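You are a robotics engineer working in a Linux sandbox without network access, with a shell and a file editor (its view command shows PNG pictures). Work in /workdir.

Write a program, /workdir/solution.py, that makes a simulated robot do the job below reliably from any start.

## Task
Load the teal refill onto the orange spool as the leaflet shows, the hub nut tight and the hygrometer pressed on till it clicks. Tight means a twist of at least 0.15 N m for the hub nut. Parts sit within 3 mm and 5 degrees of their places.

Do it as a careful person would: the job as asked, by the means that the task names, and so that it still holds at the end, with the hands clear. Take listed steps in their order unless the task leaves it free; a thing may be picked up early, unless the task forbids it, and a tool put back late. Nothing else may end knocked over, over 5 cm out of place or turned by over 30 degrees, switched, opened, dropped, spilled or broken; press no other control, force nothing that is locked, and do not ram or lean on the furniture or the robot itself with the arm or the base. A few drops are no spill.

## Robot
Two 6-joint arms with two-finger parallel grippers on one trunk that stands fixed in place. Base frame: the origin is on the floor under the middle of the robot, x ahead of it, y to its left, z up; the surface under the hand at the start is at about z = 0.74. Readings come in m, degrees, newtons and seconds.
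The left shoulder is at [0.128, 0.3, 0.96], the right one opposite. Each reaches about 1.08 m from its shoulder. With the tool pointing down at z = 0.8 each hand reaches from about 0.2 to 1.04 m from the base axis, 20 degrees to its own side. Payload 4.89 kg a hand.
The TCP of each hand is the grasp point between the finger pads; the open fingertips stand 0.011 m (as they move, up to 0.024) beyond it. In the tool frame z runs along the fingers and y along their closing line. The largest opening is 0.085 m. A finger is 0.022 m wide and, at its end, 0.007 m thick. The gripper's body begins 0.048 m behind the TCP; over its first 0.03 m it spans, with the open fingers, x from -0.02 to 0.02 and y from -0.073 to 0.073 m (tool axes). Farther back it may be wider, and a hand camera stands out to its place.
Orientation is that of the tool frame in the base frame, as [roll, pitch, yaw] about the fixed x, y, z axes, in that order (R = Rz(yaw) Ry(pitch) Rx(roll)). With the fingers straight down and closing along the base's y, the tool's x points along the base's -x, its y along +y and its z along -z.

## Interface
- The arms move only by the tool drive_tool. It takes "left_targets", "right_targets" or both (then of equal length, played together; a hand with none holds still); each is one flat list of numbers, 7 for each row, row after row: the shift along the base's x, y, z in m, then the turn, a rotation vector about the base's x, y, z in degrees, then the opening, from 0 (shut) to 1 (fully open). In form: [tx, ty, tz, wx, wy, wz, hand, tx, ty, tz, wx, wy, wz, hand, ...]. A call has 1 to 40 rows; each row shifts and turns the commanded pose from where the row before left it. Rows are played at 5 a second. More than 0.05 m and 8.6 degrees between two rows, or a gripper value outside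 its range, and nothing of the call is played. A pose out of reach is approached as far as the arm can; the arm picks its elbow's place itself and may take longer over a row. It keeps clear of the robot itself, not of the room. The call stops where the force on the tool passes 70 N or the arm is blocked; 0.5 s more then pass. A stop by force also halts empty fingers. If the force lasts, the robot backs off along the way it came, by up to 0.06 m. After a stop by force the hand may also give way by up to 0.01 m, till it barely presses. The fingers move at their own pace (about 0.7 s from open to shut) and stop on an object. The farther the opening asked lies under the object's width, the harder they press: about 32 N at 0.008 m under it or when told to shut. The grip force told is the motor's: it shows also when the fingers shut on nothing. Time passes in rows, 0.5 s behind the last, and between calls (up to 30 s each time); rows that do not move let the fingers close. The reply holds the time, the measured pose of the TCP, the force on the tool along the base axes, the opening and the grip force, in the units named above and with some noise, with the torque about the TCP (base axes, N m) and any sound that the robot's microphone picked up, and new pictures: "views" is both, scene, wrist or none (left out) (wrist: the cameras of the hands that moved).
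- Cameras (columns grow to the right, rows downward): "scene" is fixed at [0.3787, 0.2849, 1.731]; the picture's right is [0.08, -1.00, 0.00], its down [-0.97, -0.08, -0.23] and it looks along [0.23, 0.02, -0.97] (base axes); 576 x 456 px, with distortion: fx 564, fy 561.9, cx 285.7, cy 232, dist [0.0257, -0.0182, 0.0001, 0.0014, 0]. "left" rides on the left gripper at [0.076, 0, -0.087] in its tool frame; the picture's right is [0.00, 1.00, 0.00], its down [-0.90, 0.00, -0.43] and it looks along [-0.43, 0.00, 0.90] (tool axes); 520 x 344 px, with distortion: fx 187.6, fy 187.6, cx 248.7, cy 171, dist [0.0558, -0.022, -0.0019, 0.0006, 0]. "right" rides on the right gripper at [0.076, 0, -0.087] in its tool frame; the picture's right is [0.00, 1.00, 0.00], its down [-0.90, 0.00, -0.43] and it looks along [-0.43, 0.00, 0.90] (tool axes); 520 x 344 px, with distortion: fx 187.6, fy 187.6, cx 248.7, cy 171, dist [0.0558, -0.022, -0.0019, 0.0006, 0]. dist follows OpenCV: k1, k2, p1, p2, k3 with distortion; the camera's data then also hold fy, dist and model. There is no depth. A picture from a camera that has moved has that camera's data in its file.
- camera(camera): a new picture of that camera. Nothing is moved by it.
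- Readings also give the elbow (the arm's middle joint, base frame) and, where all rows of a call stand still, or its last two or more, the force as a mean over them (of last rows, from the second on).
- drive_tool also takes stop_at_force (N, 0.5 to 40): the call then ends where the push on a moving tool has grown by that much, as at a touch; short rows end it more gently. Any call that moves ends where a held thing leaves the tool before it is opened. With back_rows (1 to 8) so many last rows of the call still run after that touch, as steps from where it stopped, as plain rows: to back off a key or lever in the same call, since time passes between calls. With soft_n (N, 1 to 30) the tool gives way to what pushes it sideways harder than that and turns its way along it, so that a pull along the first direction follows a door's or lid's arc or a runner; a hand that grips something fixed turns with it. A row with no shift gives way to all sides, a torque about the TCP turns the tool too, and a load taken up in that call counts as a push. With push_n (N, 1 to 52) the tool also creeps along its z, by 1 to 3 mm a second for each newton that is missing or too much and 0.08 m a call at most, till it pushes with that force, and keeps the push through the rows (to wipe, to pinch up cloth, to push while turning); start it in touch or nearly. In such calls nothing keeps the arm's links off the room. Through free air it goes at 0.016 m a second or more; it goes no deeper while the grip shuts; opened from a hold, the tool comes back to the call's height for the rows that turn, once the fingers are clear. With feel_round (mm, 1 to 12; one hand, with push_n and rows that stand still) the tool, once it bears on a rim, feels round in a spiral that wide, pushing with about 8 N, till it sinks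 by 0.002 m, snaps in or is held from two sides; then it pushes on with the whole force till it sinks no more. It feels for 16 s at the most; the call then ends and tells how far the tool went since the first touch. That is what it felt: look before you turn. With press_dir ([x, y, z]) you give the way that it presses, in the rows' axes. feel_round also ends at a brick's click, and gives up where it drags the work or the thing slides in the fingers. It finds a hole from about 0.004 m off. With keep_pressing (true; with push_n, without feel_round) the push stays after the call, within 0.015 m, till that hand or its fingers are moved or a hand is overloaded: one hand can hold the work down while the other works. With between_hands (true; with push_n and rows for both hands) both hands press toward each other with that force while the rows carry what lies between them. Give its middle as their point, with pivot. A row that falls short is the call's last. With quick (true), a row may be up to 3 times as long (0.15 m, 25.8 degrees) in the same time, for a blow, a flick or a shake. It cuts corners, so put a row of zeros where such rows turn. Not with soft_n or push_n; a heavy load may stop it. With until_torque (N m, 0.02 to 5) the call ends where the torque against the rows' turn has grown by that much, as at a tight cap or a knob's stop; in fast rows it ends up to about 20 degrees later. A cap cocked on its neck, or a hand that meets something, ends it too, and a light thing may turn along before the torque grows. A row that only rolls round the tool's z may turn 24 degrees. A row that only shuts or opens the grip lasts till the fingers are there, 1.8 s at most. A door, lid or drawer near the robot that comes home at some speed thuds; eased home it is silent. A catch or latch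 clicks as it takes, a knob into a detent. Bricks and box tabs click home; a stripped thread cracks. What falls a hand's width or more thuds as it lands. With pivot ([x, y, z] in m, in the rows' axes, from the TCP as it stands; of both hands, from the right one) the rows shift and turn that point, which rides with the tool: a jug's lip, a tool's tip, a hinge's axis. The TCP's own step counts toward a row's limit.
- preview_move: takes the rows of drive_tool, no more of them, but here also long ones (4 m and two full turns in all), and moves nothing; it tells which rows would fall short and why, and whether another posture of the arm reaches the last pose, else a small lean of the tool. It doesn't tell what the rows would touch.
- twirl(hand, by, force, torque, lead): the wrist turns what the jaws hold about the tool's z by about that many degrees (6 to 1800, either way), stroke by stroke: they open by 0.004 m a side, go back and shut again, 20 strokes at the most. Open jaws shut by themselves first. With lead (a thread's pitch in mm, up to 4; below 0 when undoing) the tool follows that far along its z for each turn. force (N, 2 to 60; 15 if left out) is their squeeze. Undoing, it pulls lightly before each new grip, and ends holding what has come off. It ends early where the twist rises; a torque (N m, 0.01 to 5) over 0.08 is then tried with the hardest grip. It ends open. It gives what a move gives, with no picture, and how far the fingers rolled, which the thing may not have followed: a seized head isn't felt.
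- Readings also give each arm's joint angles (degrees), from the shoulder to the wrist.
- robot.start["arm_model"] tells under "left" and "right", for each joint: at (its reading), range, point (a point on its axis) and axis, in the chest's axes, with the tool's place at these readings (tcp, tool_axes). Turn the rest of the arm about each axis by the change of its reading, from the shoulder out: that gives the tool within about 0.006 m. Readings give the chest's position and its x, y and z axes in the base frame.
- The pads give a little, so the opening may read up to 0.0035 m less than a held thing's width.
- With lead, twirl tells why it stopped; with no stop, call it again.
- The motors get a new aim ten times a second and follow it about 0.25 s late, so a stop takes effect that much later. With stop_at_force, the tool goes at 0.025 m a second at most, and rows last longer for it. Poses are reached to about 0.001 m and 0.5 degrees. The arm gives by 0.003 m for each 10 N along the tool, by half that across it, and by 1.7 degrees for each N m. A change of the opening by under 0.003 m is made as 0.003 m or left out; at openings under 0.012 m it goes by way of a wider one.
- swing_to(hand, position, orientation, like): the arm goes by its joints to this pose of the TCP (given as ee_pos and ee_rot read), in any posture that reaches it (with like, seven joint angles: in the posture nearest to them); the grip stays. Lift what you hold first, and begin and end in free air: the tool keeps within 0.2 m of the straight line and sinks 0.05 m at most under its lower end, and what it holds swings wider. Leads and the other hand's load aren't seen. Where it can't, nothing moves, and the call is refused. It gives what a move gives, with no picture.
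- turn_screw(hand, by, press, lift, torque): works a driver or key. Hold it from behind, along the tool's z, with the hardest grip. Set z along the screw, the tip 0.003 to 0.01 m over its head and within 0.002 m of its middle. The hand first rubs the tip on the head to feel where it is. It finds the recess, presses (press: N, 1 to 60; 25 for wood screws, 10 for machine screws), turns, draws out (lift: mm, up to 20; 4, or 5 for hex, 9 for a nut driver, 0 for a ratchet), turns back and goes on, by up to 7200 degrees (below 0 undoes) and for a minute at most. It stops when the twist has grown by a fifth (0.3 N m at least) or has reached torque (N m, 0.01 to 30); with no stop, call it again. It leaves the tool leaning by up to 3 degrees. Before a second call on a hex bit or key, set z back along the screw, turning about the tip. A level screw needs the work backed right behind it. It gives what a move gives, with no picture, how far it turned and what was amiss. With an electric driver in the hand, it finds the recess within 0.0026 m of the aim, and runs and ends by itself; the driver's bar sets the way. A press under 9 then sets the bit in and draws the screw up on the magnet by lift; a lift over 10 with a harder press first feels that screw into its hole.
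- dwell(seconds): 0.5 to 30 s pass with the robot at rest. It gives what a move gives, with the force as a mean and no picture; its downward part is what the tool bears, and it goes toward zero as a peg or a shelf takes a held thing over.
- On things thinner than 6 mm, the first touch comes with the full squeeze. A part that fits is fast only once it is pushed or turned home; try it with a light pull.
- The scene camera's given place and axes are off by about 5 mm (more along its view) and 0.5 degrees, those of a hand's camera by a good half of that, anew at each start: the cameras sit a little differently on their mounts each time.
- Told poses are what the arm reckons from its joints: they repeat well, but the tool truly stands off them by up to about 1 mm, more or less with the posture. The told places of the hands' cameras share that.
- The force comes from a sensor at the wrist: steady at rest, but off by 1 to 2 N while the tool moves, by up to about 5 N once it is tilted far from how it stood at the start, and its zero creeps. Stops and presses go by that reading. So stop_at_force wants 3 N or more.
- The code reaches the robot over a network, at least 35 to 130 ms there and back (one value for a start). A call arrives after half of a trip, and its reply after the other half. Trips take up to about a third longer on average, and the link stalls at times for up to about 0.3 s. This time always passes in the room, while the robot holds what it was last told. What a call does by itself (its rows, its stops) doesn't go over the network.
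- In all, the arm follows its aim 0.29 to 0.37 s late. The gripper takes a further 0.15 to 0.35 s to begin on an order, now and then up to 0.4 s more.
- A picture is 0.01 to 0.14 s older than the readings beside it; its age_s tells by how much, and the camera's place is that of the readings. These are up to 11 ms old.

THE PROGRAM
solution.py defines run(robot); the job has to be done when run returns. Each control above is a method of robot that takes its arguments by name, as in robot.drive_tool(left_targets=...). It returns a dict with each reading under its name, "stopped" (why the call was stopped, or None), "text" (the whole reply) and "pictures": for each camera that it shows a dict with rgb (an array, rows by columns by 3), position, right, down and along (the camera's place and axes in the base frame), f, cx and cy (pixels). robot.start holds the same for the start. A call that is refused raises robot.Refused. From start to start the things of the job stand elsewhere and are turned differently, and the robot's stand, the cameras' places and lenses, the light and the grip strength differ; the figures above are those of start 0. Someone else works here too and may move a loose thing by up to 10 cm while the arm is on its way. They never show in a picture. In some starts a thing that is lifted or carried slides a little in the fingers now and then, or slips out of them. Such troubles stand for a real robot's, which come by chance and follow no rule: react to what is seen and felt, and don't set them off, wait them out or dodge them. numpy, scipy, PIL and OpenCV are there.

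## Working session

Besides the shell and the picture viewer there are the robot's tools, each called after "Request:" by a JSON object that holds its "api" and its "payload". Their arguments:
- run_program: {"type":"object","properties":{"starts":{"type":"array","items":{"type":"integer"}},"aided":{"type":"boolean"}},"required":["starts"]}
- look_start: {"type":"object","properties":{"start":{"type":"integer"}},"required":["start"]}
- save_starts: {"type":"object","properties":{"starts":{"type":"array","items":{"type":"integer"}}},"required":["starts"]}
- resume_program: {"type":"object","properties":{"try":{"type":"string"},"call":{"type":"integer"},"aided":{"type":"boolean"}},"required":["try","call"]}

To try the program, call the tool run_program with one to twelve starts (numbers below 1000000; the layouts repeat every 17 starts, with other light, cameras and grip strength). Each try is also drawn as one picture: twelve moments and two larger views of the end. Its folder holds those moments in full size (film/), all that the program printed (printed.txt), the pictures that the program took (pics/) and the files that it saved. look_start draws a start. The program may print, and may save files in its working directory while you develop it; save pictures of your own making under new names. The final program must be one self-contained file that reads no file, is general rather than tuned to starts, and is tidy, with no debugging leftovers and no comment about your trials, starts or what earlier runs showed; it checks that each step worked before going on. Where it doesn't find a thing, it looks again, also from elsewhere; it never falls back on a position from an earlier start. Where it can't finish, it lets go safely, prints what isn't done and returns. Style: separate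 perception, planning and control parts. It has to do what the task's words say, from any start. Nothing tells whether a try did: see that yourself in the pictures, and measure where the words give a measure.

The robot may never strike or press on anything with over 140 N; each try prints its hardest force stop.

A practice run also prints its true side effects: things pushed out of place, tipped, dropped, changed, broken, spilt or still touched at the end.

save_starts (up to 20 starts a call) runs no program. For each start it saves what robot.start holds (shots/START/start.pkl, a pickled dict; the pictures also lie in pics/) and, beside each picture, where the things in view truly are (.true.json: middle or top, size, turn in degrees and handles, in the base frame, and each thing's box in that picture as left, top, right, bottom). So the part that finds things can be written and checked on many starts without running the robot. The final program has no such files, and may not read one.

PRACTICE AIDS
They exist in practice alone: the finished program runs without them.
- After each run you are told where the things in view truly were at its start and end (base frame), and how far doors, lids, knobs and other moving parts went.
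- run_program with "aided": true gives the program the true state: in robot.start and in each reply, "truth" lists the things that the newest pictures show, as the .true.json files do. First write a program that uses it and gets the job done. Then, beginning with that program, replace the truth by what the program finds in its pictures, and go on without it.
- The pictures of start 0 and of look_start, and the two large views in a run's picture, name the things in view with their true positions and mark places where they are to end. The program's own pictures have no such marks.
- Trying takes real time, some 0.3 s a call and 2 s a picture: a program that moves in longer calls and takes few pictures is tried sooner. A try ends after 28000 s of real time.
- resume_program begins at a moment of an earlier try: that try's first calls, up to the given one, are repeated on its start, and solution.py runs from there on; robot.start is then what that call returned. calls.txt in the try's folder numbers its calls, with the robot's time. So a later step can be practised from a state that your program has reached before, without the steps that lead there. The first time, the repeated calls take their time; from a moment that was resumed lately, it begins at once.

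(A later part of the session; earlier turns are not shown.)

```bash
cd /workdir; ls runs/002_start7 runs/002_start7/*/; cut -c1-330 runs/002_start7/printed.txt | head -60; head -20 runs/002_start7/calls.txt | cut -c1-200
```

```text
runs/002_start7:
a.pkl
calls.txt
desiccant_pod.pkl
filament_refill.pkl
film
film.png
hub_nut.pkl
hygrometer.pkl
leaf1.pkl
leaf2.pkl
leaf3.pkl
leaf4.pkl
leaf5.pkl
lower_spool_half.pkl
pics
printed.txt
solution.py
upper_spool_half.pkl

runs/002_start7/film/:
00_0s.png
01_7s.png
02_7s.png
03_12s.png
04_18s.png
05_18s.png
06_24s.png
07_24s.png
08_30s.png
09_36s.png
10_36s.png
11_40s.png

runs/002_start7/pics/:
000_left.json
000_left.png
000_right.json
000_right.png
000_scene.json
000_scene.png
002_left.json
002_left.png
004_left.json
004_left.png
007_left.json
007_left.png
009_left.json
009_left.png
011_left.json
011_left.png
014_left.json
014_left.png
018_left.json
018_left.png
023_left.json
023_left.png
028_left.json
028_left.png
033_left.json
033_left.png
037_left.json
037_left.png
042_left.json
042_left.png
/workdir/runs/002_start7 ['.link', 'solution.py', 'printed.txt', 'pics']
[{'name': 'lower spool half', 'centre': [0.59, 0.232, 0.784], 'size': [0.14, 0.14, 0.071], 'yaw': -88.0, 'tilt': 0, 'foot_top_z': [0.749, 0.82]}, {'name': 'filament refill', 'centre': [0.502, 0.426, 0.769], 'size': [0.124, 0.124, 0.04], 'yaw': -67.0, 'tilt': 0, 'foot_top_z': [0.749, 0.789]}, {'name': 'upper spool half', 'centre'
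t=2.4 p=[0.6001, 0.35, 0.9996] r=[-180.0, -0.1, -180.0] F=[-0.1, 0.1, 0.0] T=[-0.03, -0.01, -0.01] w=0.0851 g=0.1 stop=None {"left joints allow a turn about the tool's z of": [160.0, -180.0]}
dict_keys(['stopped', 'text', 'taken', 'truth', 'pictures'])
taken
t=4.2 p=[0.7203, 0.3803, 0.9802] r=[-180.0, 25.0, 180.0] F=[-1.1, -1.4, -1.1] T=[0.18, -0.25, 0.07] w=0.0851 g=0.1 stop=None {"left joints allow a turn about the tool's z of": [160.0, -180.0]}
t=6.7 p=[0.7594, 0.4294, 0.9848] r=[179.8, 35.1, 179.2] F=[-0.9, -2.0, -1.9] T=[0.24, -0.29, 0.14] w=0.0851 g=0.1 stop=stopped in row 3 (left hand): the arm was blocked (forearm on something outside); the commanded pose is now the measured one {"left joints allow a turn about the tool's z of": [160.0, -180.0], 'the left forearm 
t=8.3 p=[0.7601, 0.2994, 0.9796] r=[179.8, 35.1, 179.7] F=[-1.2, -2.1, -1.9] T=[0.24, -0.32, 0.14] w=0.0851 g=0.1 stop=None {"left joints allow a turn about the tool's z of": [170.0, -170.0], 'hardest press of base, trunk or arm so far': '79 N', 'stops so far': 1}
t=10.3 p=[0.7603, 0.4411, 0.886] r=[-180.0, 35.0, -179.8] F=[-1.0, -2.1, -1.8] T=[0.24, -0.3, 0.15] w=0.0851 g=0.0 stop=stopped in row 5 (left hand): the arm was blocked (forearm on something outside); the commanded pose is now the measured one {"left joints allow a turn about the tool's z of": [160.0, -180.0], 'the left forearm
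t=12.0 p=[0.7599, 0.3001, 0.8805] r=[179.9, 34.8, 179.8] F=[-0.6, -1.8, -1.6] T=[0.2, -0.24, 0.1] w=0.0851 g=0.1 stop=None {"left joints allow a turn about the tool's z of": [170.0, -170.0], 'the left forearm leant on something, up to 5 N': '', 'hardest press of base, trunk or arm so far': '79 N', 'stops so far': 2}
t=13.8 p=[0.6498, 0.3498, 0.9502] r=[-179.9, 0.5, 179.9] F=[-0.3, -0.2, -0.4] T=[0.02, -0.04, 0.0] w=0.0851 g=0.1 stop=None {"left joints allow a turn about the tool's z of": [160.0, -180.0], 'hardest press of base, trunk or arm so far': '79 N', 'stops so far': 2}
t=15.4 p=[0.5694, 0.2323, 0.9192] r=[-180.0, 0.4, 179.8] F=[0.2, 0.2, -0.1] T=[-0.06, 0.03, -0.01] w=0.0851 g=0.2 stop=None {"left joints allow a turn about the tool's z of": [180.0, -170.0], 'hardest press of base, trunk or arm so far': '79 N', 'stops so far': 2}
t=16.5 p=[0.5704, 0.2321, 0.8602] r=[-179.9, 0.3, 179.8] F=[0.2, 0.2, 0.3] T=[-0.04, 0.04, 0.0] w=0.0851 g=0.1 stop=None {"left joints allow a turn about the tool's z of": [180.0, -170.0], 'hardest press of base, trunk or arm so far': '79 N', 'stops so far': 2}
t=17.8 p=[0.5703, 0.2322, 0.9201] r=[-179.9, 0.4, 179.8] F=[0.0, -0.1, -0.6] T=[0.0, 0.01, -0.02] w=0.0851 g=0.1 stop=None {"left joints allow a turn about the tool's z of": [180.0, -170.0], 'hardest press of base, trunk or arm so far': '79 N', 'stops so far': 2}
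t=19.7 p=[0.482, 0.4256, 0.9202] r=[-179.8, 0.4, 179.8] F=[0.3, -0.4, -0.2] T=[0.04, 0.05, -0.01] w=0.0851 g=0.0 stop=None {"left joints allow a turn about the tool's z of": [150.0, -190.0], 'hardest press of base, trunk or arm so far': '79 N', 'stops so far': 2}
t=20.9 p=[0.4816, 0.4262, 0.8598] r=[-179.9, 0.3, 179.8] F=[0.1, 0.1, 0.3] T=[-0.03, 0.02, -0.01] w=0.0851 g=0.1 stop=None {"left joints allow a turn about the tool's z of": [150.0, -190.0], 'hardest press of base, trunk or arm so far': '79 N', 'stops so far': 2}
t=22.1 p=[0.4817, 0.4263, 0.9198] r=[-179.9, 0.4, 179.8] F=[-0.5, -0.5, -0.5] T=[0.05, -0.06, -0.02] w=0.0851 g=0.1 stop=None {"left joints allow a turn about the tool's z of": [150.0, -190.0], 'hardest press of base, trunk or arm so far': '79 N', 'stops so far': 2}
t=24.5 p=[0.6006, 0.4368, 0.9203] r=[179.9, 0.0, 179.7] F=[0.1, 0.0, 0.1] T=[-0.02, 0.02, -0.01] w=0.0851 g=0.0 stop=stopped in row 6 (left hand): the arm was blocked; the commanded pose is now the measured one {"left joints allow a turn about the tool's z of": [150.0, -190.0], 'the left forearm leant on something, up to 62 N': 
t=26.1 p=[0.6487, 0.4458, 0.8817] r=[179.7, -0.2, 178.9] F=[-1.4, -3.1, 0.8] T=[0.3, -0.1, 0.0] w=0.0851 g=0.0 stop=stopped in row 4 (left hand): the arm was blocked; the commanded pose is now the measured one {"left joints allow a turn about the tool's z of": [150.0, -190.0], 'the left forearm leant on something, up to 66 N': '
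t=27.1 p=[0.6518, 0.4452, 0.883] r=[179.7, -0.3, 178.6] F=[0.5, -1.3, 0.7] T=[0.11, 0.05, -0.01] w=0.0851 g=0.0 stop=stopped in row 2 (left hand): the arm was blocked (forearm on something outside); the commanded pose is now the measured one {"left joints allow a turn about the tool's z of": [150.0, -190.0], 'the left forearm le
t=28.6 p=[0.7051, 0.3396, 0.9193] r=[179.6, -0.4, 178.6] F=[0.3, 0.0, 0.2] T=[-0.01, 0.05, -0.01] w=0.0851 g=0.1 stop=None {"left joints allow a turn about the tool's z of": [170.0, -180.0], 'the left forearm leant on something, up to 11 N': '', 'hardest press of base, trunk or arm so far': '79 N', 'stops so far': 5}
t=30.0 p=[0.7044, 0.3393, 0.7997] r=[179.8, -0.5, 178.6] F=[-0.5, -0.1, 0.4] T=[0.0, -0.07, -0.01] w=0.0851 g=0.1 stop=None {"left joints allow a turn about the tool's z of": [170.0, -180.0], 'hardest press of base, trunk or arm so far': '79 N', 'stops so far': 5}
t=31.6 p=[0.7049, 0.3395, 0.9203] r=[179.8, -0.3, 178.6] F=[0.1, 0.0, -0.4] T=[-0.02, 0.03, -0.01] w=0.0851 g=0.1 stop=None {"left joints allow a turn about the tool's z of": [170.0, -180.0], 'hardest press of base, trunk or arm so far': '79 N', 'stops so far': 5}
t=33.0 p=[0.7117, 0.2574, 0.9202] r=[179.7, -0.4, 178.6] F=[-0.4, -0.1, -0.6] T=[-0.01, -0.04, -0.02] w=0.0851 g=0.1 stop=None {"left joints allow a turn about the tool's z of": [170.0, -170.0], 'hardest press of base, trunk or arm so far': '79 N', 'stops so far': 5}
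t=34.5 p=[0.7101, 0.2572, 0.7997] r=[179.8, -0.5, 178.6] F=[0.3, -0.3, 0.3] T=[0.01, 0.03, -0.01] w=0.0851 g=0.0 stop=None {"left joints allow a turn about the tool's z of": [170.0, -170.0], 'hardest press of base, trunk or arm so far': '79 N', 'stops so far': 5}
t=36.2 p=[0.7114, 0.2586, 0.9203] r=[179.8, -0.4, 178.7] F=[0.2, -0.3, -0.1] T=[0.03, 0.04, -0.01] w=0.0851 g=0.1 stop=None {"left joints allow a turn about the tool's z of": [170.0, -170.0], 'hardest press of base, trunk or arm so far': '79 N', 'stops so far': 5}
t=37.5 p=[0.7698, 0.3458, 0.9201] r=[179.9, -0.5, 178.6] F=[0.5, -0.2, -0.4] T=[0.02, 0.07, -0.01] w=0.0851 g=0.0 stop=None {"left joints allow a turn about the tool's z of": [170.0, -180.0], 'hardest press of base, trunk or arm so far': '79 N', 'stops so far': 5}
t=38.7 p=[0.7697, 0.3459, 0.8799] r=[179.8, -0.4, 178.6] F=[0.3, -0.2, 0.3] T=[0.01, 0.04, 0.01] w=0.0851 g=0.1 stop=None {"left joints allow a turn about the tool's z of": [170.0, -180.0], 'hardest press of base, trunk or arm so far': '79 N', 'stops so far': 5}
t=39.9 p=[0.7696, 0.3461, 0.9201] r=[179.8, -0.4, 178.6] F=[0.1, 0.4, -0.8] T=[-0.07, 0.03, -0.01] w=0.0851 g=0.0 stop=None {"left joints allow a turn about the tool's z of": [170.0, -180.0], 'hardest press of base, trunk or arm so far': '79 N', 'stops so far': 5}
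clock: 39.9
left_ee_pos: [0.7696, 0.3461, 0.9201]
left_ee_rot: [179.8, -0.4, 178.6]
left_force: [0.1, 0.4, -0.8]
left_ft_torque: [-0.07, 0.03, -0.01]
left_width: 0.0851
left_grip_force: 0.0
left_joint angles: [-4.8, 34.3, 0.0, 77.9, 111.9, 90.3, -6.1]
left_elbow: [0.2992, 0.433, 1.3112]
right_ee_pos: [0.5598, 0.027, 1.0421]
right_ee_rot: [-180.0, 0.1, -180.0]
right_force: [-0.2, 0.3, 0.1]
right_ft_torque: [-0.05, -0.05, -0.01]
right_width: 0.0851
right_grip_force: 0.0
right_joint angles: [30.3, 23.6, 0.0, 75.9, 99.6, 90.0, 30.3]
right_elbow: [0.2038, -0.3279, 1.349]
left joints allow a turn about the tool's z of: [170.0, -180.0]
chest position: [-0.0002, 0.0002, 0.9599]
chest axes: [[1.0, 0.0, 0.0], [0.0, 1.0, 0.0], [0.0, 0.0, 1.0]]
hardest press of base, trunk or arm so far: 79 N
stops so far: 5
1 2.4 s drive_tool
2 2.5 s camera
3 4.2 s drive_tool
4 4.2 s camera
5 6.7 s drive_tool
6 6.8 s camera
7 8.3 s drive_tool
8 8.4 s camera
9 10.3 s drive_tool
10 10.4 s camera
11 12.0 s drive_tool
12 12.0 s camera
13 13.8 s drive_tool
14 15.4 s drive_tool
15 16.5 s drive_tool
16 16.6 s camera
17 17.8 s drive_tool
18 19.7 s drive_tool
19 20.9 s drive_tool
20 20.9 s camera
```

View /workdir/runs/002_start7/film.png

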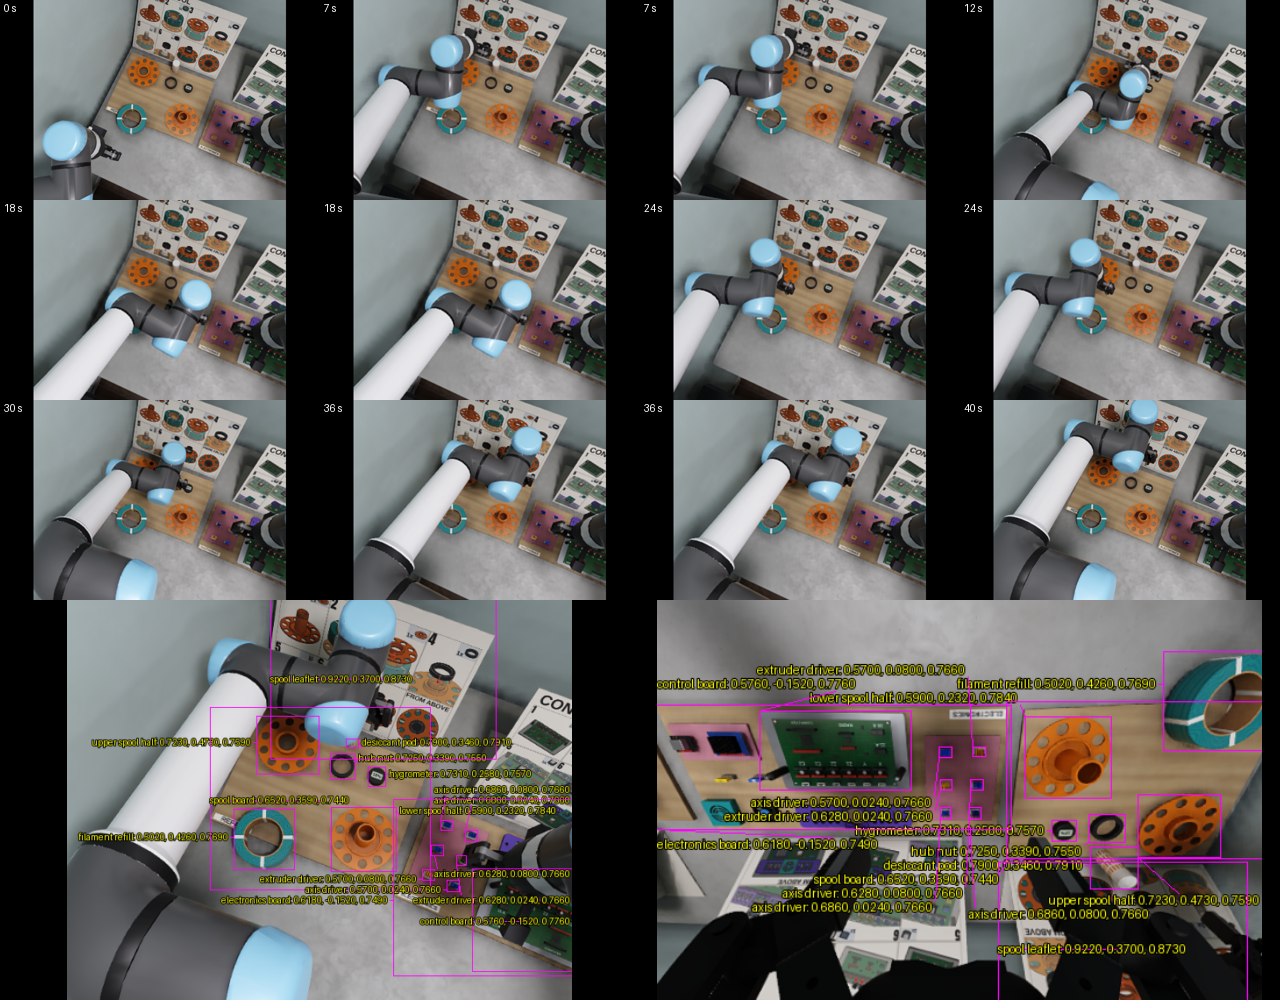

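```bash
cd /workdir; python3 -c "
import pickle,cv2,numpy as np
def L(n): return pickle.load(open(f'runs/002_start7/{n}.pkl','rb'))['pictures']['left']['rgb'][::-1,::-1,::-1]
def up(i,f): return cv2.resize(i,None,fx=f,fy=f,interpolation=cv2.INTER_CUBIC)
cv2.imwrite('v/a.png',up(np.vstack([np.hstack([L('leaf1'),L('leaf3')]),np.hstack([L('leaf4'),L('leaf5')])]),1.8))
cv2.imwrite('v/b.png',up(np.vstack([np.hstack([L('lower_spool_half'),L('filament_refill')]),np.hstack([L('hub_nut'),L('desiccant_pod')])]),1.8))
"
```

```text
(no output)
```

View /workdir/v/a.png

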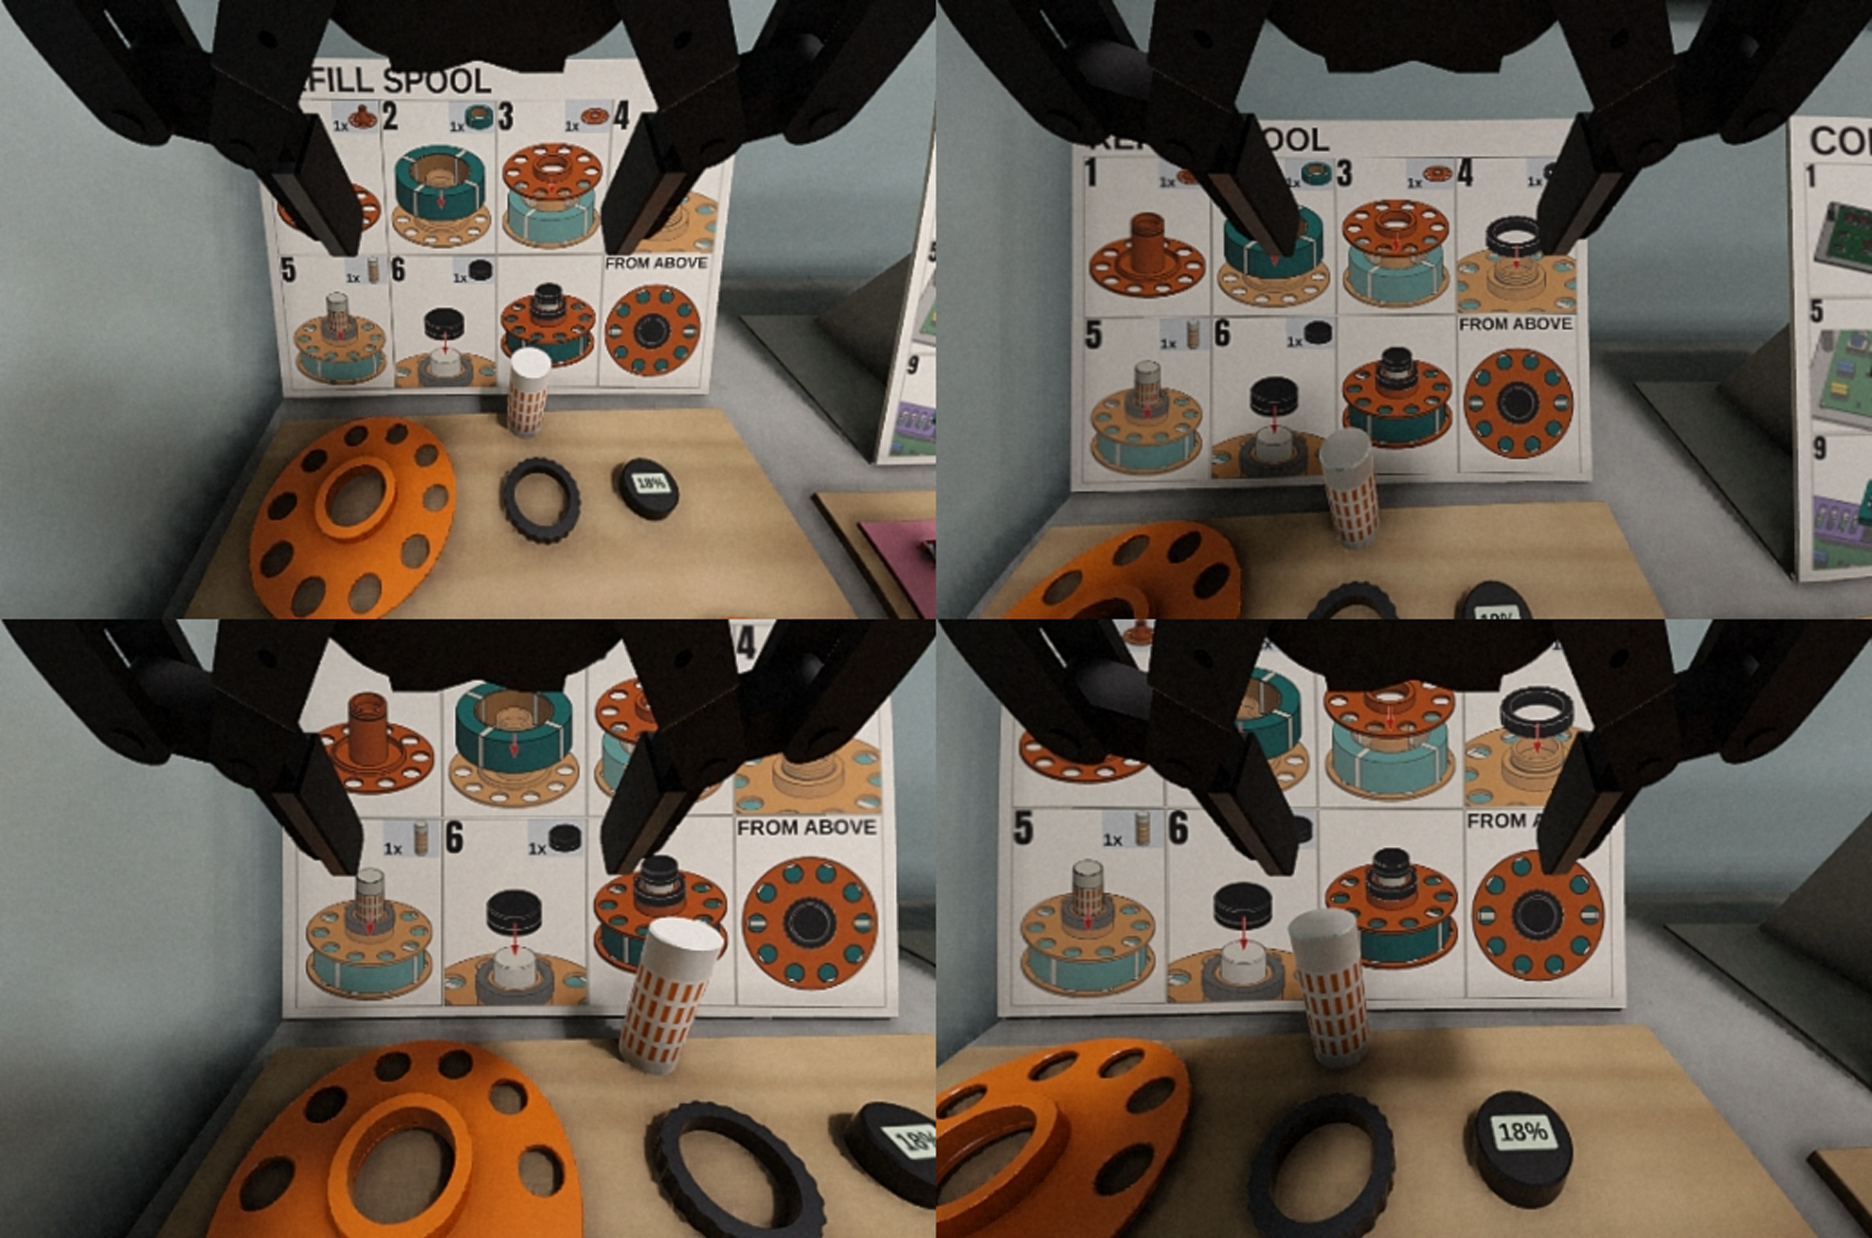

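View /workdir/v/b.png

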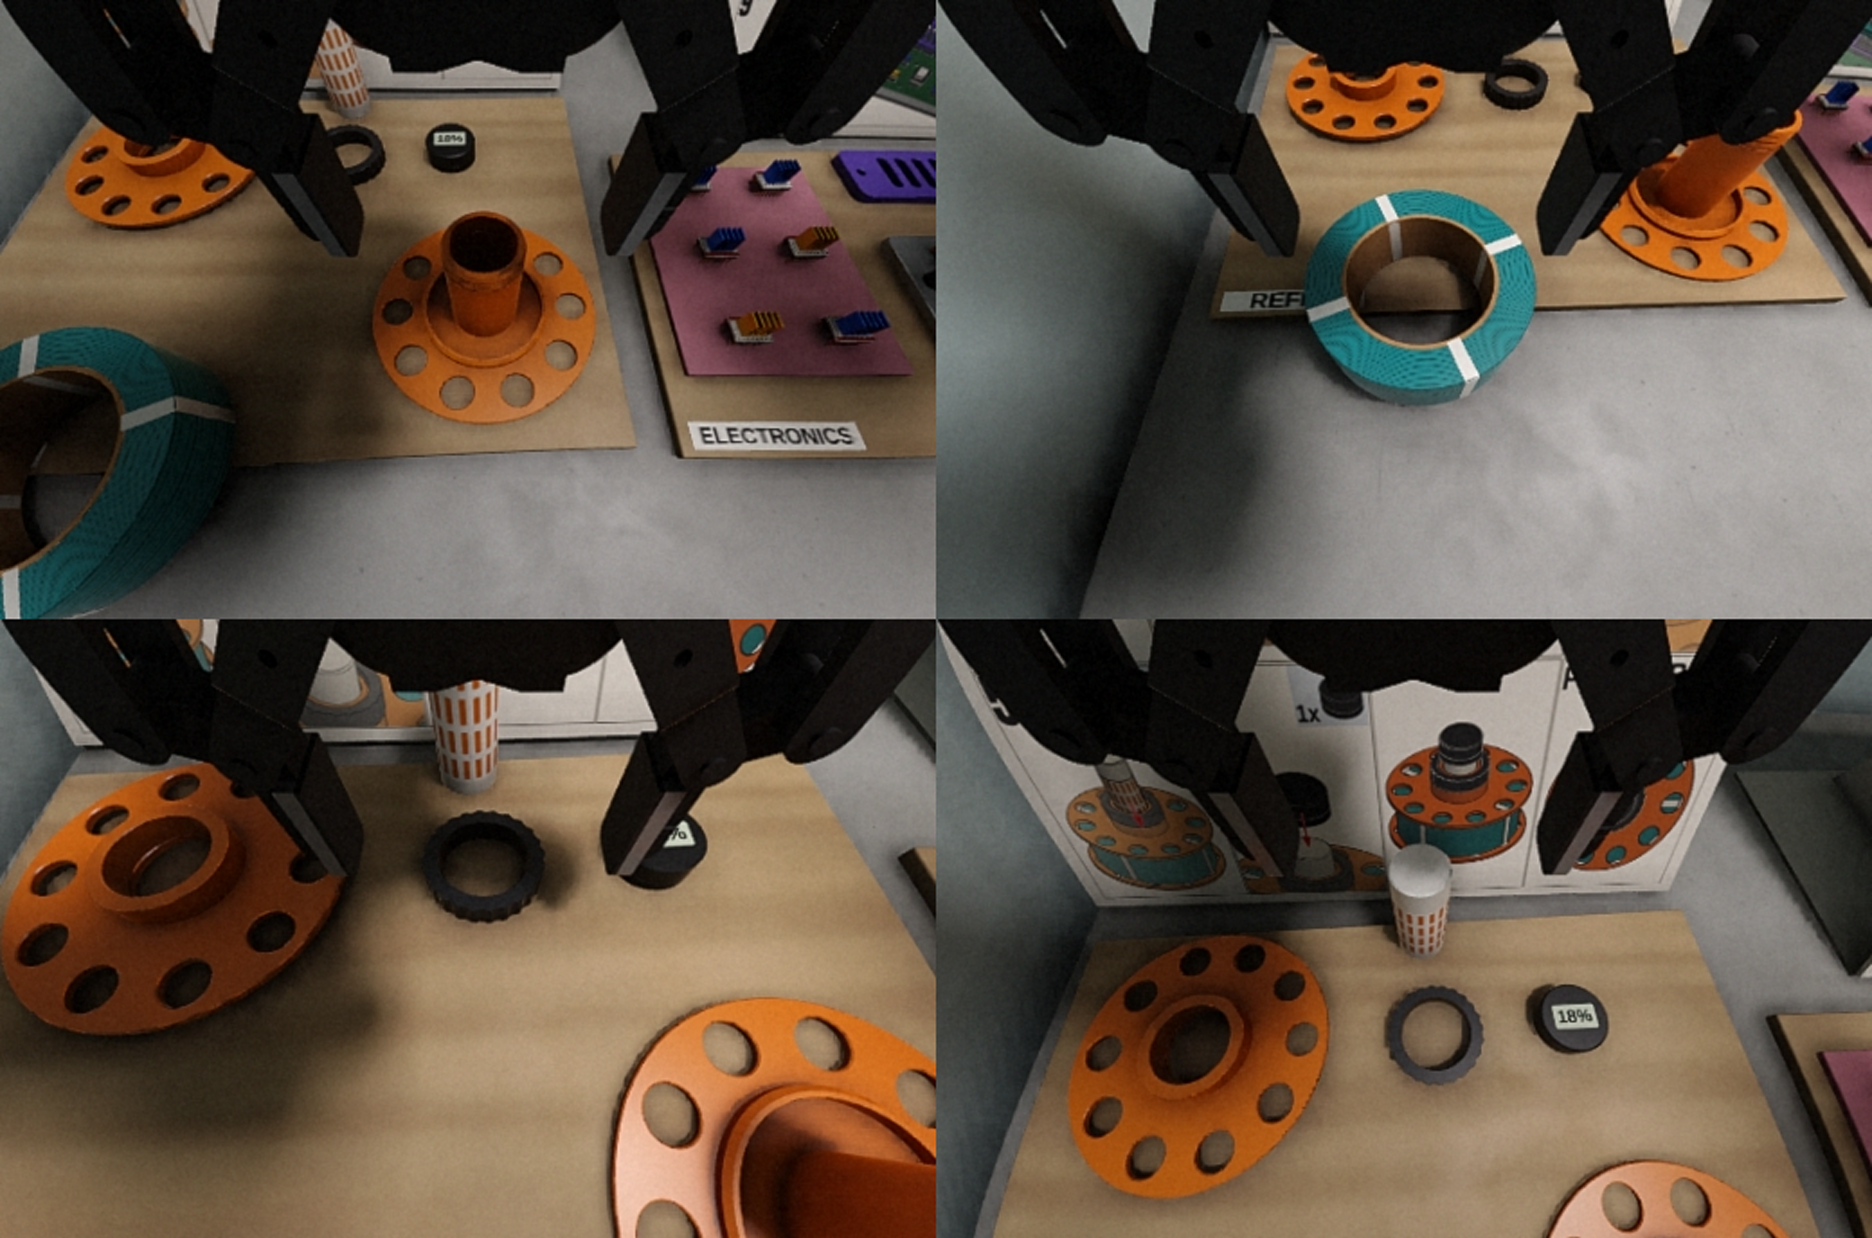

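```bash
cd /workdir
cat > dev.py <<'EOF'
import pickle,cv2,numpy as np,json
def start(i): return pickle.load(open(f'shots/{i}/start.pkl','rb'))
def truths(i):
    t={}
    for c in ['scene','left','right']:
        for th in json.load(open(f'shots/{i}/pics/000_{c}.true.json'))['things']: t[th['name']]=th
    return t
def proj(pic,P):
    R=np.array([pic['right'],pic['down'],pic['along']],float); U,_,V=np.linalg.svd(R); R=U@V
    q=(np.asarray(P)-pic['position'])@R.T
    x=q[...,0]/q[...,2]; y=q[...,1]/q[...,2]; k1,k2,p1,p2,k3=pic['dist']; r2=x*x+y*y
    s=1+r2*(k1+r2*(k2+r2*k3))
    return np.stack([pic['f']*(x*s+2*p1*x*y+p2*(r2+2*x*x))+pic['cx'],pic['fy']*(y*s+p1*(r2+2*y*y)+2*p2*x*y)+pic['cy']],-1)
def top(pic,z,x0,x1,y0,y1,res):
    X,Y=np.meshgrid(np.arange(x1,x0,-res),np.arange(y1,y0,-res),indexing='ij')
    uv=proj(pic,np.stack([X,Y,X*0+z],-1)).astype(np.float32)
    return cv2.remap(pic['rgb'],uv[...,0],uv[...,1],cv2.INTER_CUBIC)
def up(i,f): return cv2.resize(i,None,fx=f,fy=f,interpolation=cv2.INTER_CUBIC)
def save(n,im): cv2.imwrite(f'v/{n}.png',np.ascontiguousarray(im[...,::-1]) if im.ndim==3 else im)
def tile(ims,c):
    ims=list(ims)
    while len(ims)%c: ims.append(ims[0]*0)
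    return np.vstack([np.hstack(ims[i:i+c]) for i in range(0,len(ims),c)])
EOF
python3 -c "
from dev import *
ims=[]
for i in [0,4,6,9,12,14]:
    im=top(start(i)['pictures']['scene'],0.74,0.15,1.1,-0.05,0.85,0.0017)
    for y in [0.5,0.6,0.7]:
        c=int(round((0.85-y)/0.0017)); im[::4,c]=(255,0,0)
    for x in [0.3,0.5,0.8,0.9]:
        c=int(round((1.1-x)/0.0017)); im[c,::4]=(255,0,0)
    cv2.putText(im,str(i),(5,40),0,1,(255,0,0),2)
    ims.append(im)
save('a',tile(ims,3))
for i in range(17): print(i,truths(i).get('spool board'))
"
```

```text
0 None
1 {'name': 'spool board', 'centre': [0.549, 0.361, 0.744], 'size': [0.41, 0.3, 0.009], 'yaw': -91.0, 'tilt': 0, 'foot_top_z': [0.74, 0.749], 'box': [277, 81, 514, 214]}
2 {'name': 'spool board', 'centre': [0.603, 0.37, 0.744], 'size': [0.41, 0.3, 0.009], 'yaw': -90.0, 'tilt': 0, 'foot_top_z': [0.74, 0.749], 'box': [291, 62, 541, 207]}
3 {'name': 'spool board', 'centre': [0.557, 0.363, 0.744], 'size': [0.41, 0.3, 0.009], 'yaw': -95.0, 'tilt': 0, 'foot_top_z': [0.74, 0.749], 'box': [277, 85, 533, 231]}
4 None
5 None
6 {'name': 'spool board', 'centre': [0.561, 0.467, 0.744], 'size': [0.41, 0.3, 0.009], 'yaw': -85.0, 'tilt': 0, 'foot_top_z': [0.74, 0.749], 'box': [331, 77, 541, 213]}
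7 None
8 None
9 {'name': 'spool board', 'centre': [0.585, 0.465, 0.744], 'size': [0.41, 0.3, 0.009], 'yaw': -90.0, 'tilt': 0, 'foot_top_z': [0.74, 0.749], 'box': [323, 101, 529, 212]}
10 None
11 None
12 {'name': 'spool board', 'centre': [0.755, 0.369, 0.744], 'size': [0.41, 0.3, 0.009], 'yaw': -90.0, 'tilt': 0, 'foot_top_z': [0.74, 0.749], 'box': [287, 170, 467, 258]}
13 None
14 {'name': 'spool board', 'centre': [0.574, 0.465, 0.744], 'size': [0.41, 0.3, 0.009], 'yaw': -90.0, 'tilt': 0, 'foot_top_z': [0.74, 0.749], 'box': [319, 97, 526, 219]}
15 {'name': 'spool board', 'centre': [0.653, 0.37, 0.744], 'size': [0.41, 0.3, 0.009], 'yaw': -90.0, 'tilt': 0, 'foot_top_z': [0.74, 0.749], 'box': [275, 138, 474, 243]}
16 {'name': 'spool board', 'centre': [0.653, 0.37, 0.744], 'size': [0.41, 0.3, 0.009], 'yaw': -90.0, 'tilt': 0, 'foot_top_z': [0.74, 0.749], 'box': [302, 90, 515, 219]}
```

View /workdir/v/a.png

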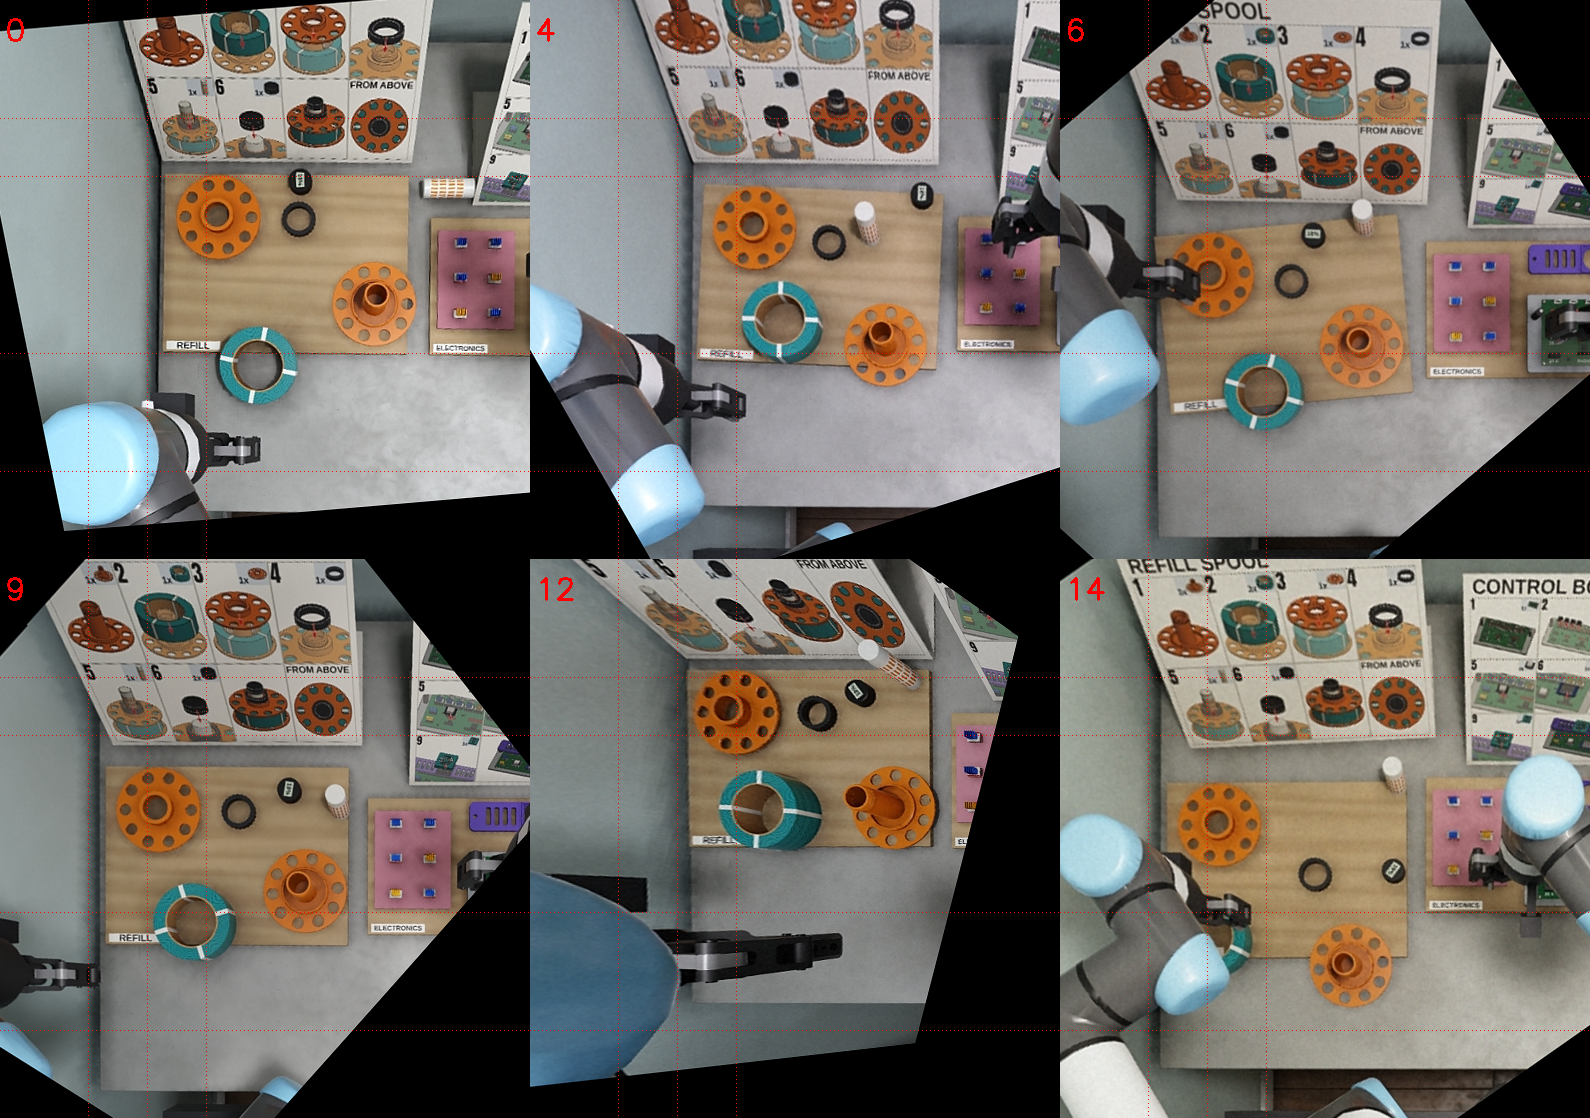

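```bash
cd /workdir
cat > base.py <<'EOF'
import numpy as np, cv2, pickle, os
from scipy.spatial.transform import Rotation as Rot
DOWN=np.array([[-1.,0,0],[0,1,0],[0,0,-1]])
def rz(d): return Rot.from_euler('z',d,degrees=True).as_matrix()
def ry(d): return Rot.from_euler('y',d,degrees=True).as_matrix()
def rx(d): return Rot.from_euler('x',d,degrees=True).as_matrix()
def tip(w): return 0.011+np.sqrt(0.05715**2-(0.0375-(0.085-w)/2)**2)-0.0431
class Arm:
    def __init__(s,robot,side,state=None):
        s.r=robot; s.side=side; s.st=robot.start; s.open=min(1,s.st[side+'_width']/0.085); s.n=0
    @property
    def p(s): return np.array(s.st[s.side+'_ee_pos'])
    @property
    def R(s): return Rot.from_euler('xyz',s.st[s.side+'_ee_rot'],degrees=True).as_matrix()
    def rows(s,p,R,o,step=0.04,ang=8):
        p=s.p if p is None else np.array(p,float); R=s.R if R is None else R
        d=p-s.p; w=Rot.from_matrix(R@s.R.T).as_rotvec(degrees=True)
        n=int(max(1,np.ceil(np.linalg.norm(d)/step),np.ceil(np.linalg.norm(w)/ang)))
        return [list(d/n)+list(w/n)+[o]]*n
    def drive(s,rows,tag='',**k):
        for i in range(0,len(rows),40):
            s.st=s.r.drive_tool(**{s.side+'_targets':[float(x) for r in rows[i:i+40] for x in r]},**k)
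            if s.st['stopped']: break
        s.log(tag)
        return s.st
    def log(s,tag=''):
        st=s.st;h=s.side
        if tag is None and not st['stopped']: return
        ex=[l for l in st['text'].split('\n') if not l.startswith(('clock','left_','right_','chest','left joints','right joints','stops so','hardest'))]
        print(f"{tag} t={st['clock']} p={st[h+'_ee_pos']} r={st[h+'_ee_rot']} F={st[h+'_force']} T={st[h+'_ft_torque']} w={st[h+'_width']} g={st[h+'_grip_force']}",' | '.join(ex))
    def go(s,p=None,R=None,o=None,step=0.04,ang=8,tag=None,**k):
        if o is not None: s.open=o
        return s.drive(s.rows(p,R,s.open,step,ang)+[[0]*6+[s.open]]*(1 if k else 2),tag,**k)
    def by(s,d,**k): return s.go(s.p+d,**k)
    def grip(s,o,n=1,tag='grip'):
        s.open=o
        return s.drive([[0]*6+[o]]*n,tag)
    def snap(s,name,cam=None):
        cam=cam or s.side
        r=s.r.camera(camera=cam)
        r['st']={k:v for k,v in s.st.items() if k not in('pictures','truth')}
        pickle.dump(r,open(name+'.pkl','wb'))
        return r
    def tell(s,name,*names,cam=None):
        T=truth(s.snap(name,cam))
        for n in T:
            if any(k in n for k in names): print('   TRUE',name,n,T[n]['centre'],T[n]['yaw'],T[n]['tilt'],T[n]['foot_top_z'])
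        return T
def truth(st):
    t=st.get('truth') or []
    return {x['name']:x for x in t}
EOF
cat > ex.py <<'EOF'
def run(robot):
    T=truth(robot.start)
    L=Arm(robot,'left'); Rr=Arm(robot,'right')
    Rr.go([0.42,-0.25,1.1],DOWN,tag='right')
    c=np.array(T['lower spool half']['centre'])
    L.go([c[0],c[1],0.98],DOWN)
    L.snap('high')
    for k,(yaw,tilt,z) in enumerate([(0,0,0.85),(-90,0,0.85),(-150,0,0.85),(0,0,0.90),(90,0,0.85),(140,0,0.85),(0,25,0.85),(0,-25,0.85),(0,-45,0.85)]):
        L.go([c[0],c[1],z],rz(yaw)@ry(tilt)@DOWN,tag='view'); L.snap(f'cal{k}')
    L.go([c[0],c[1],0.9],DOWN)
    L.go([0.63,0.36,0.9]); L.go([0.63,0.36,0.79],o=0.65)
    for o in [1,0.65,0.46,0.27,0]:
        L.grip(o,2)
        L.go([0.63,0.36,0.749+tip(o*0.085)+0.004],DOWN,tag='pre')
        L.by([0,0,-0.008],step=0.0005,stop_at_force=3,tag=f'touch{o} expect {0.749+tip(o*0.085):.4f}')
        L.go([0.63,0.36,0.79])
        L.snap(f'open{o}')
    L.go([0.63,0.36,0.87],o=1)
    u=np.array(T['upper spool half']['centre'])
    for k,(p,R) in enumerate([([u[0],u[1],0.82],rx(30)@rz(90)@DOWN),([u[0]-0.03,u[1]-0.02,0.82],rx(30)@ry(-30)@DOWN),([u[0]-0.03,u[1]-0.03,0.82],rx(50)@rz(90)@DOWN)]):
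        L.go([0.63,0.36,0.87],R); L.go(p,R,tag='up'); L.snap(f'up{k}'); L.go([0.63,0.36,0.87])
EOF
cat base.py ex.py > solution.py
```

```text
(no output)
```

Request:
{"api": "run_program", "payload": {"starts": [15], "aided": true}}

```text
start 15: the program ran to its end; ended at 101 s after 62 calls; force stops 0; side effects: none; picture: runs/003_start15/film.png
truly, at the start (base frame, m): lower spool half middle [0.532, 0.269, 0.784], turned -86.0 degrees; filament refill middle [0.507, 0.464, 0.769], turned -110.0 degrees; upper spool half middle [0.727, 0.482, 0.759], turned -90.0 degrees; desiccant pod middle [0.737, 0.168, 0.791], turned 154.0 degrees; hub nut middle [0.725, 0.348, 0.755], turned -90.0 degrees; hygrometer middle [0.776, 0.279, 0.757], turned -59.0 degrees; extruder driver middle [0.57, 0.08, 0.766], turned -90.0 degrees; axis driver middle [0.57, 0.024, 0.766], turned 90.0 degrees; axis driver middle [0.628, 0.08, 0.766], turned 90.0 degrees; extruder driver middle [0.628, 0.024, 0.766], turned -90.0 degrees; axis driver middle [0.686, 0.08, 0.766], turned -90.0 degrees; axis driver middle [0.686, 0.024, 0.766], turned -90.0 degrees; control board middle [0.576, -0.152, 0.776], turned -90.0 degrees; electronics board middle [0.618, -0.152, 0.749], turned -90.0 degrees; spool board middle [0.653, 0.37, 0.744], turned -90.0 degrees
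truly, at the end (base frame, m): lower spool half middle [0.532, 0.269, 0.784], turned -86.0 degrees; filament refill middle [0.507, 0.464, 0.769], turned -110.0 degrees; upper spool half middle [0.653, 0.495, 0.759], turned -89.0 degrees; desiccant pod middle [0.737, 0.168, 0.791], turned 154.0 degrees; hub nut middle [0.725, 0.348, 0.755], turned -90.0 degrees; hygrometer middle [0.776, 0.279, 0.757], turned -59.0 degrees; spool board middle [0.653, 0.37, 0.744], turned -90.0 degrees; spool leaflet middle [0.922, 0.37, 0.873], turned -90.0 degrees; axis driver middle [0.628, 0.08, 0.766], turned 90.0 degrees; axis driver middle [0.686, 0.08, 0.766], turned -90.0 degrees; extruder driver middle [0.57, 0.08, 0.766], turned -90.0 degrees; extruder driver middle [0.628, 0.024, 0.766], turned -90.0 degrees; axis driver middle [0.686, 0.024, 0.766], turned -90.0 degrees; axis driver middle [0.57, 0.024, 0.766], turned 90.0 degrees; computer module middle [0.56, -0.324, 0.765], turned -90.0 degrees; control board middle [0.576, -0.152, 0.776], turned -90.0 degrees
ng as the tool got
grip t=49.1 p=[0.6302, 0.3597, 0.7899] r=[-179.9, 0.0, 179.9] F=[0.2, 0.1, 0.3] T=[-0.01, 0.03, -0.02] w=0.0551 g=0.1 
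pre t=50.4 p=[0.6298, 0.3608, 0.7736] r=[-179.9, 0.0, 179.9] F=[-0.4, 0.5, 1.5] T=[-0.06, -0.06, 0.0] w=0.0551 g=0.1 
touch0.65 expect 0.7694 t=53.7 p=[0.63, 0.3602, 0.7693] r=[-179.9, 0.0, 179.9] F=[0.0, 0.0, 1.1] T=[0.02, -0.02, -0.01] w=0.0551 g=0.0 stopped in row 14 (left hand): the force on the tool changed by as much as was asked; the commanded pose now lies on the row's line, as far along as the tool got
grip t=56.6 p=[0.63, 0.3605, 0.7898] r=[-179.9, 0.0, 179.9] F=[-0.1, -0.5, 0.0] T=[0.08, -0.03, -0.02] w=0.0393 g=0.0 
pre t=57.9 p=[0.6299, 0.3599, 0.7761] r=[-179.9, 0.0, 179.9] F=[-0.1, 0.0, 1.1] T=[0.0, -0.02, 0.0] w=0.0393 g=0.0 
touch0.46 expect 0.7722 t=60.8 p=[0.63, 0.3599, 0.772] r=[-179.9, 0.0, 179.9] F=[0.2, -0.2, 1.2] T=[0.03, 0.01, -0.01] w=0.0393 g=0.1 stopped in row 12 (left hand): the force on the tool changed by as much as was asked; the commanded pose now lies on the row's line, as far along as the tool got
grip t=63.7 p=[0.63, 0.3596, 0.79] r=[179.6, 0.2, 179.9] F=[-0.2, 0.3, 0.4] T=[-0.04, -0.03, 0.0] w=0.0231 g=0.1 
pre t=65.0 p=[0.6298, 0.3598, 0.7774] r=[-179.9, 0.0, -179.6] F=[-0.6, 0.3, 0.7] T=[-0.03, -0.08, 0.02] w=0.0231 g=0.1 
touch0.27 expect 0.7737 t=68.0 p=[0.6301, 0.3603, 0.7733] r=[-179.9, 0.0, -179.6] F=[-0.1, 0.4, 1.0] T=[-0.04, -0.02, 0.0] w=0.0231 g=0.0 stopped in row 12 (left hand): the force on the tool changed by as much as was asked; the commanded pose now lies on the row's line, as far along as the tool got
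grip t=70.9 p=[0.6295, 0.3595, 0.7902] r=[-179.9, 0.0, -179.6] F=[0.1, -0.6, -0.2] T=[0.1, 0.01, -0.01] w=0.0 g=23.9 
pre t=72.2 p=[0.6301, 0.3606, 0.7778] r=[-179.9, 0.0, 179.9] F=[0.1, -0.6, 0.6] T=[0.09, 0.01, 0.01] w=0.0 g=22.7 
touch0 expect 0.7738 t=75.2 p=[0.6309, 0.3603, 0.7733] r=[-179.9, 0.0, 179.9] F=[0.5, -0.1, 0.9] T=[0.01, 0.07, 0.01] w=0.0 g=23.4 stopped in row 12 (left hand): the force on the tool changed by as much as was asked; the commanded pose now lies on the row's line, as far along as the tool got
up t=83.9 p=[0.7264, 0.4824, 0.8202] r=[179.9, 30.1, -90.1] F=[-0.7, 0.4, 1.3] T=[-0.11, -0.07, -0.03] w=0.0851 g=0.0 
up t=91.5 p=[0.697, 0.4623, 0.8203] r=[146.4, 25.6, 164.0] F=[-0.6, 1.7, 1.1] T=[-0.23, 0.06, -0.11] w=0.0851 g=0.0 
up t=98.9 p=[0.6971, 0.4521, 0.8193] r=[-179.9, 49.8, -89.9] F=[-2.2, 1.1, 1.4] T=[-0.22, -0.16, -0.19] w=0.0851 g=0.0
```

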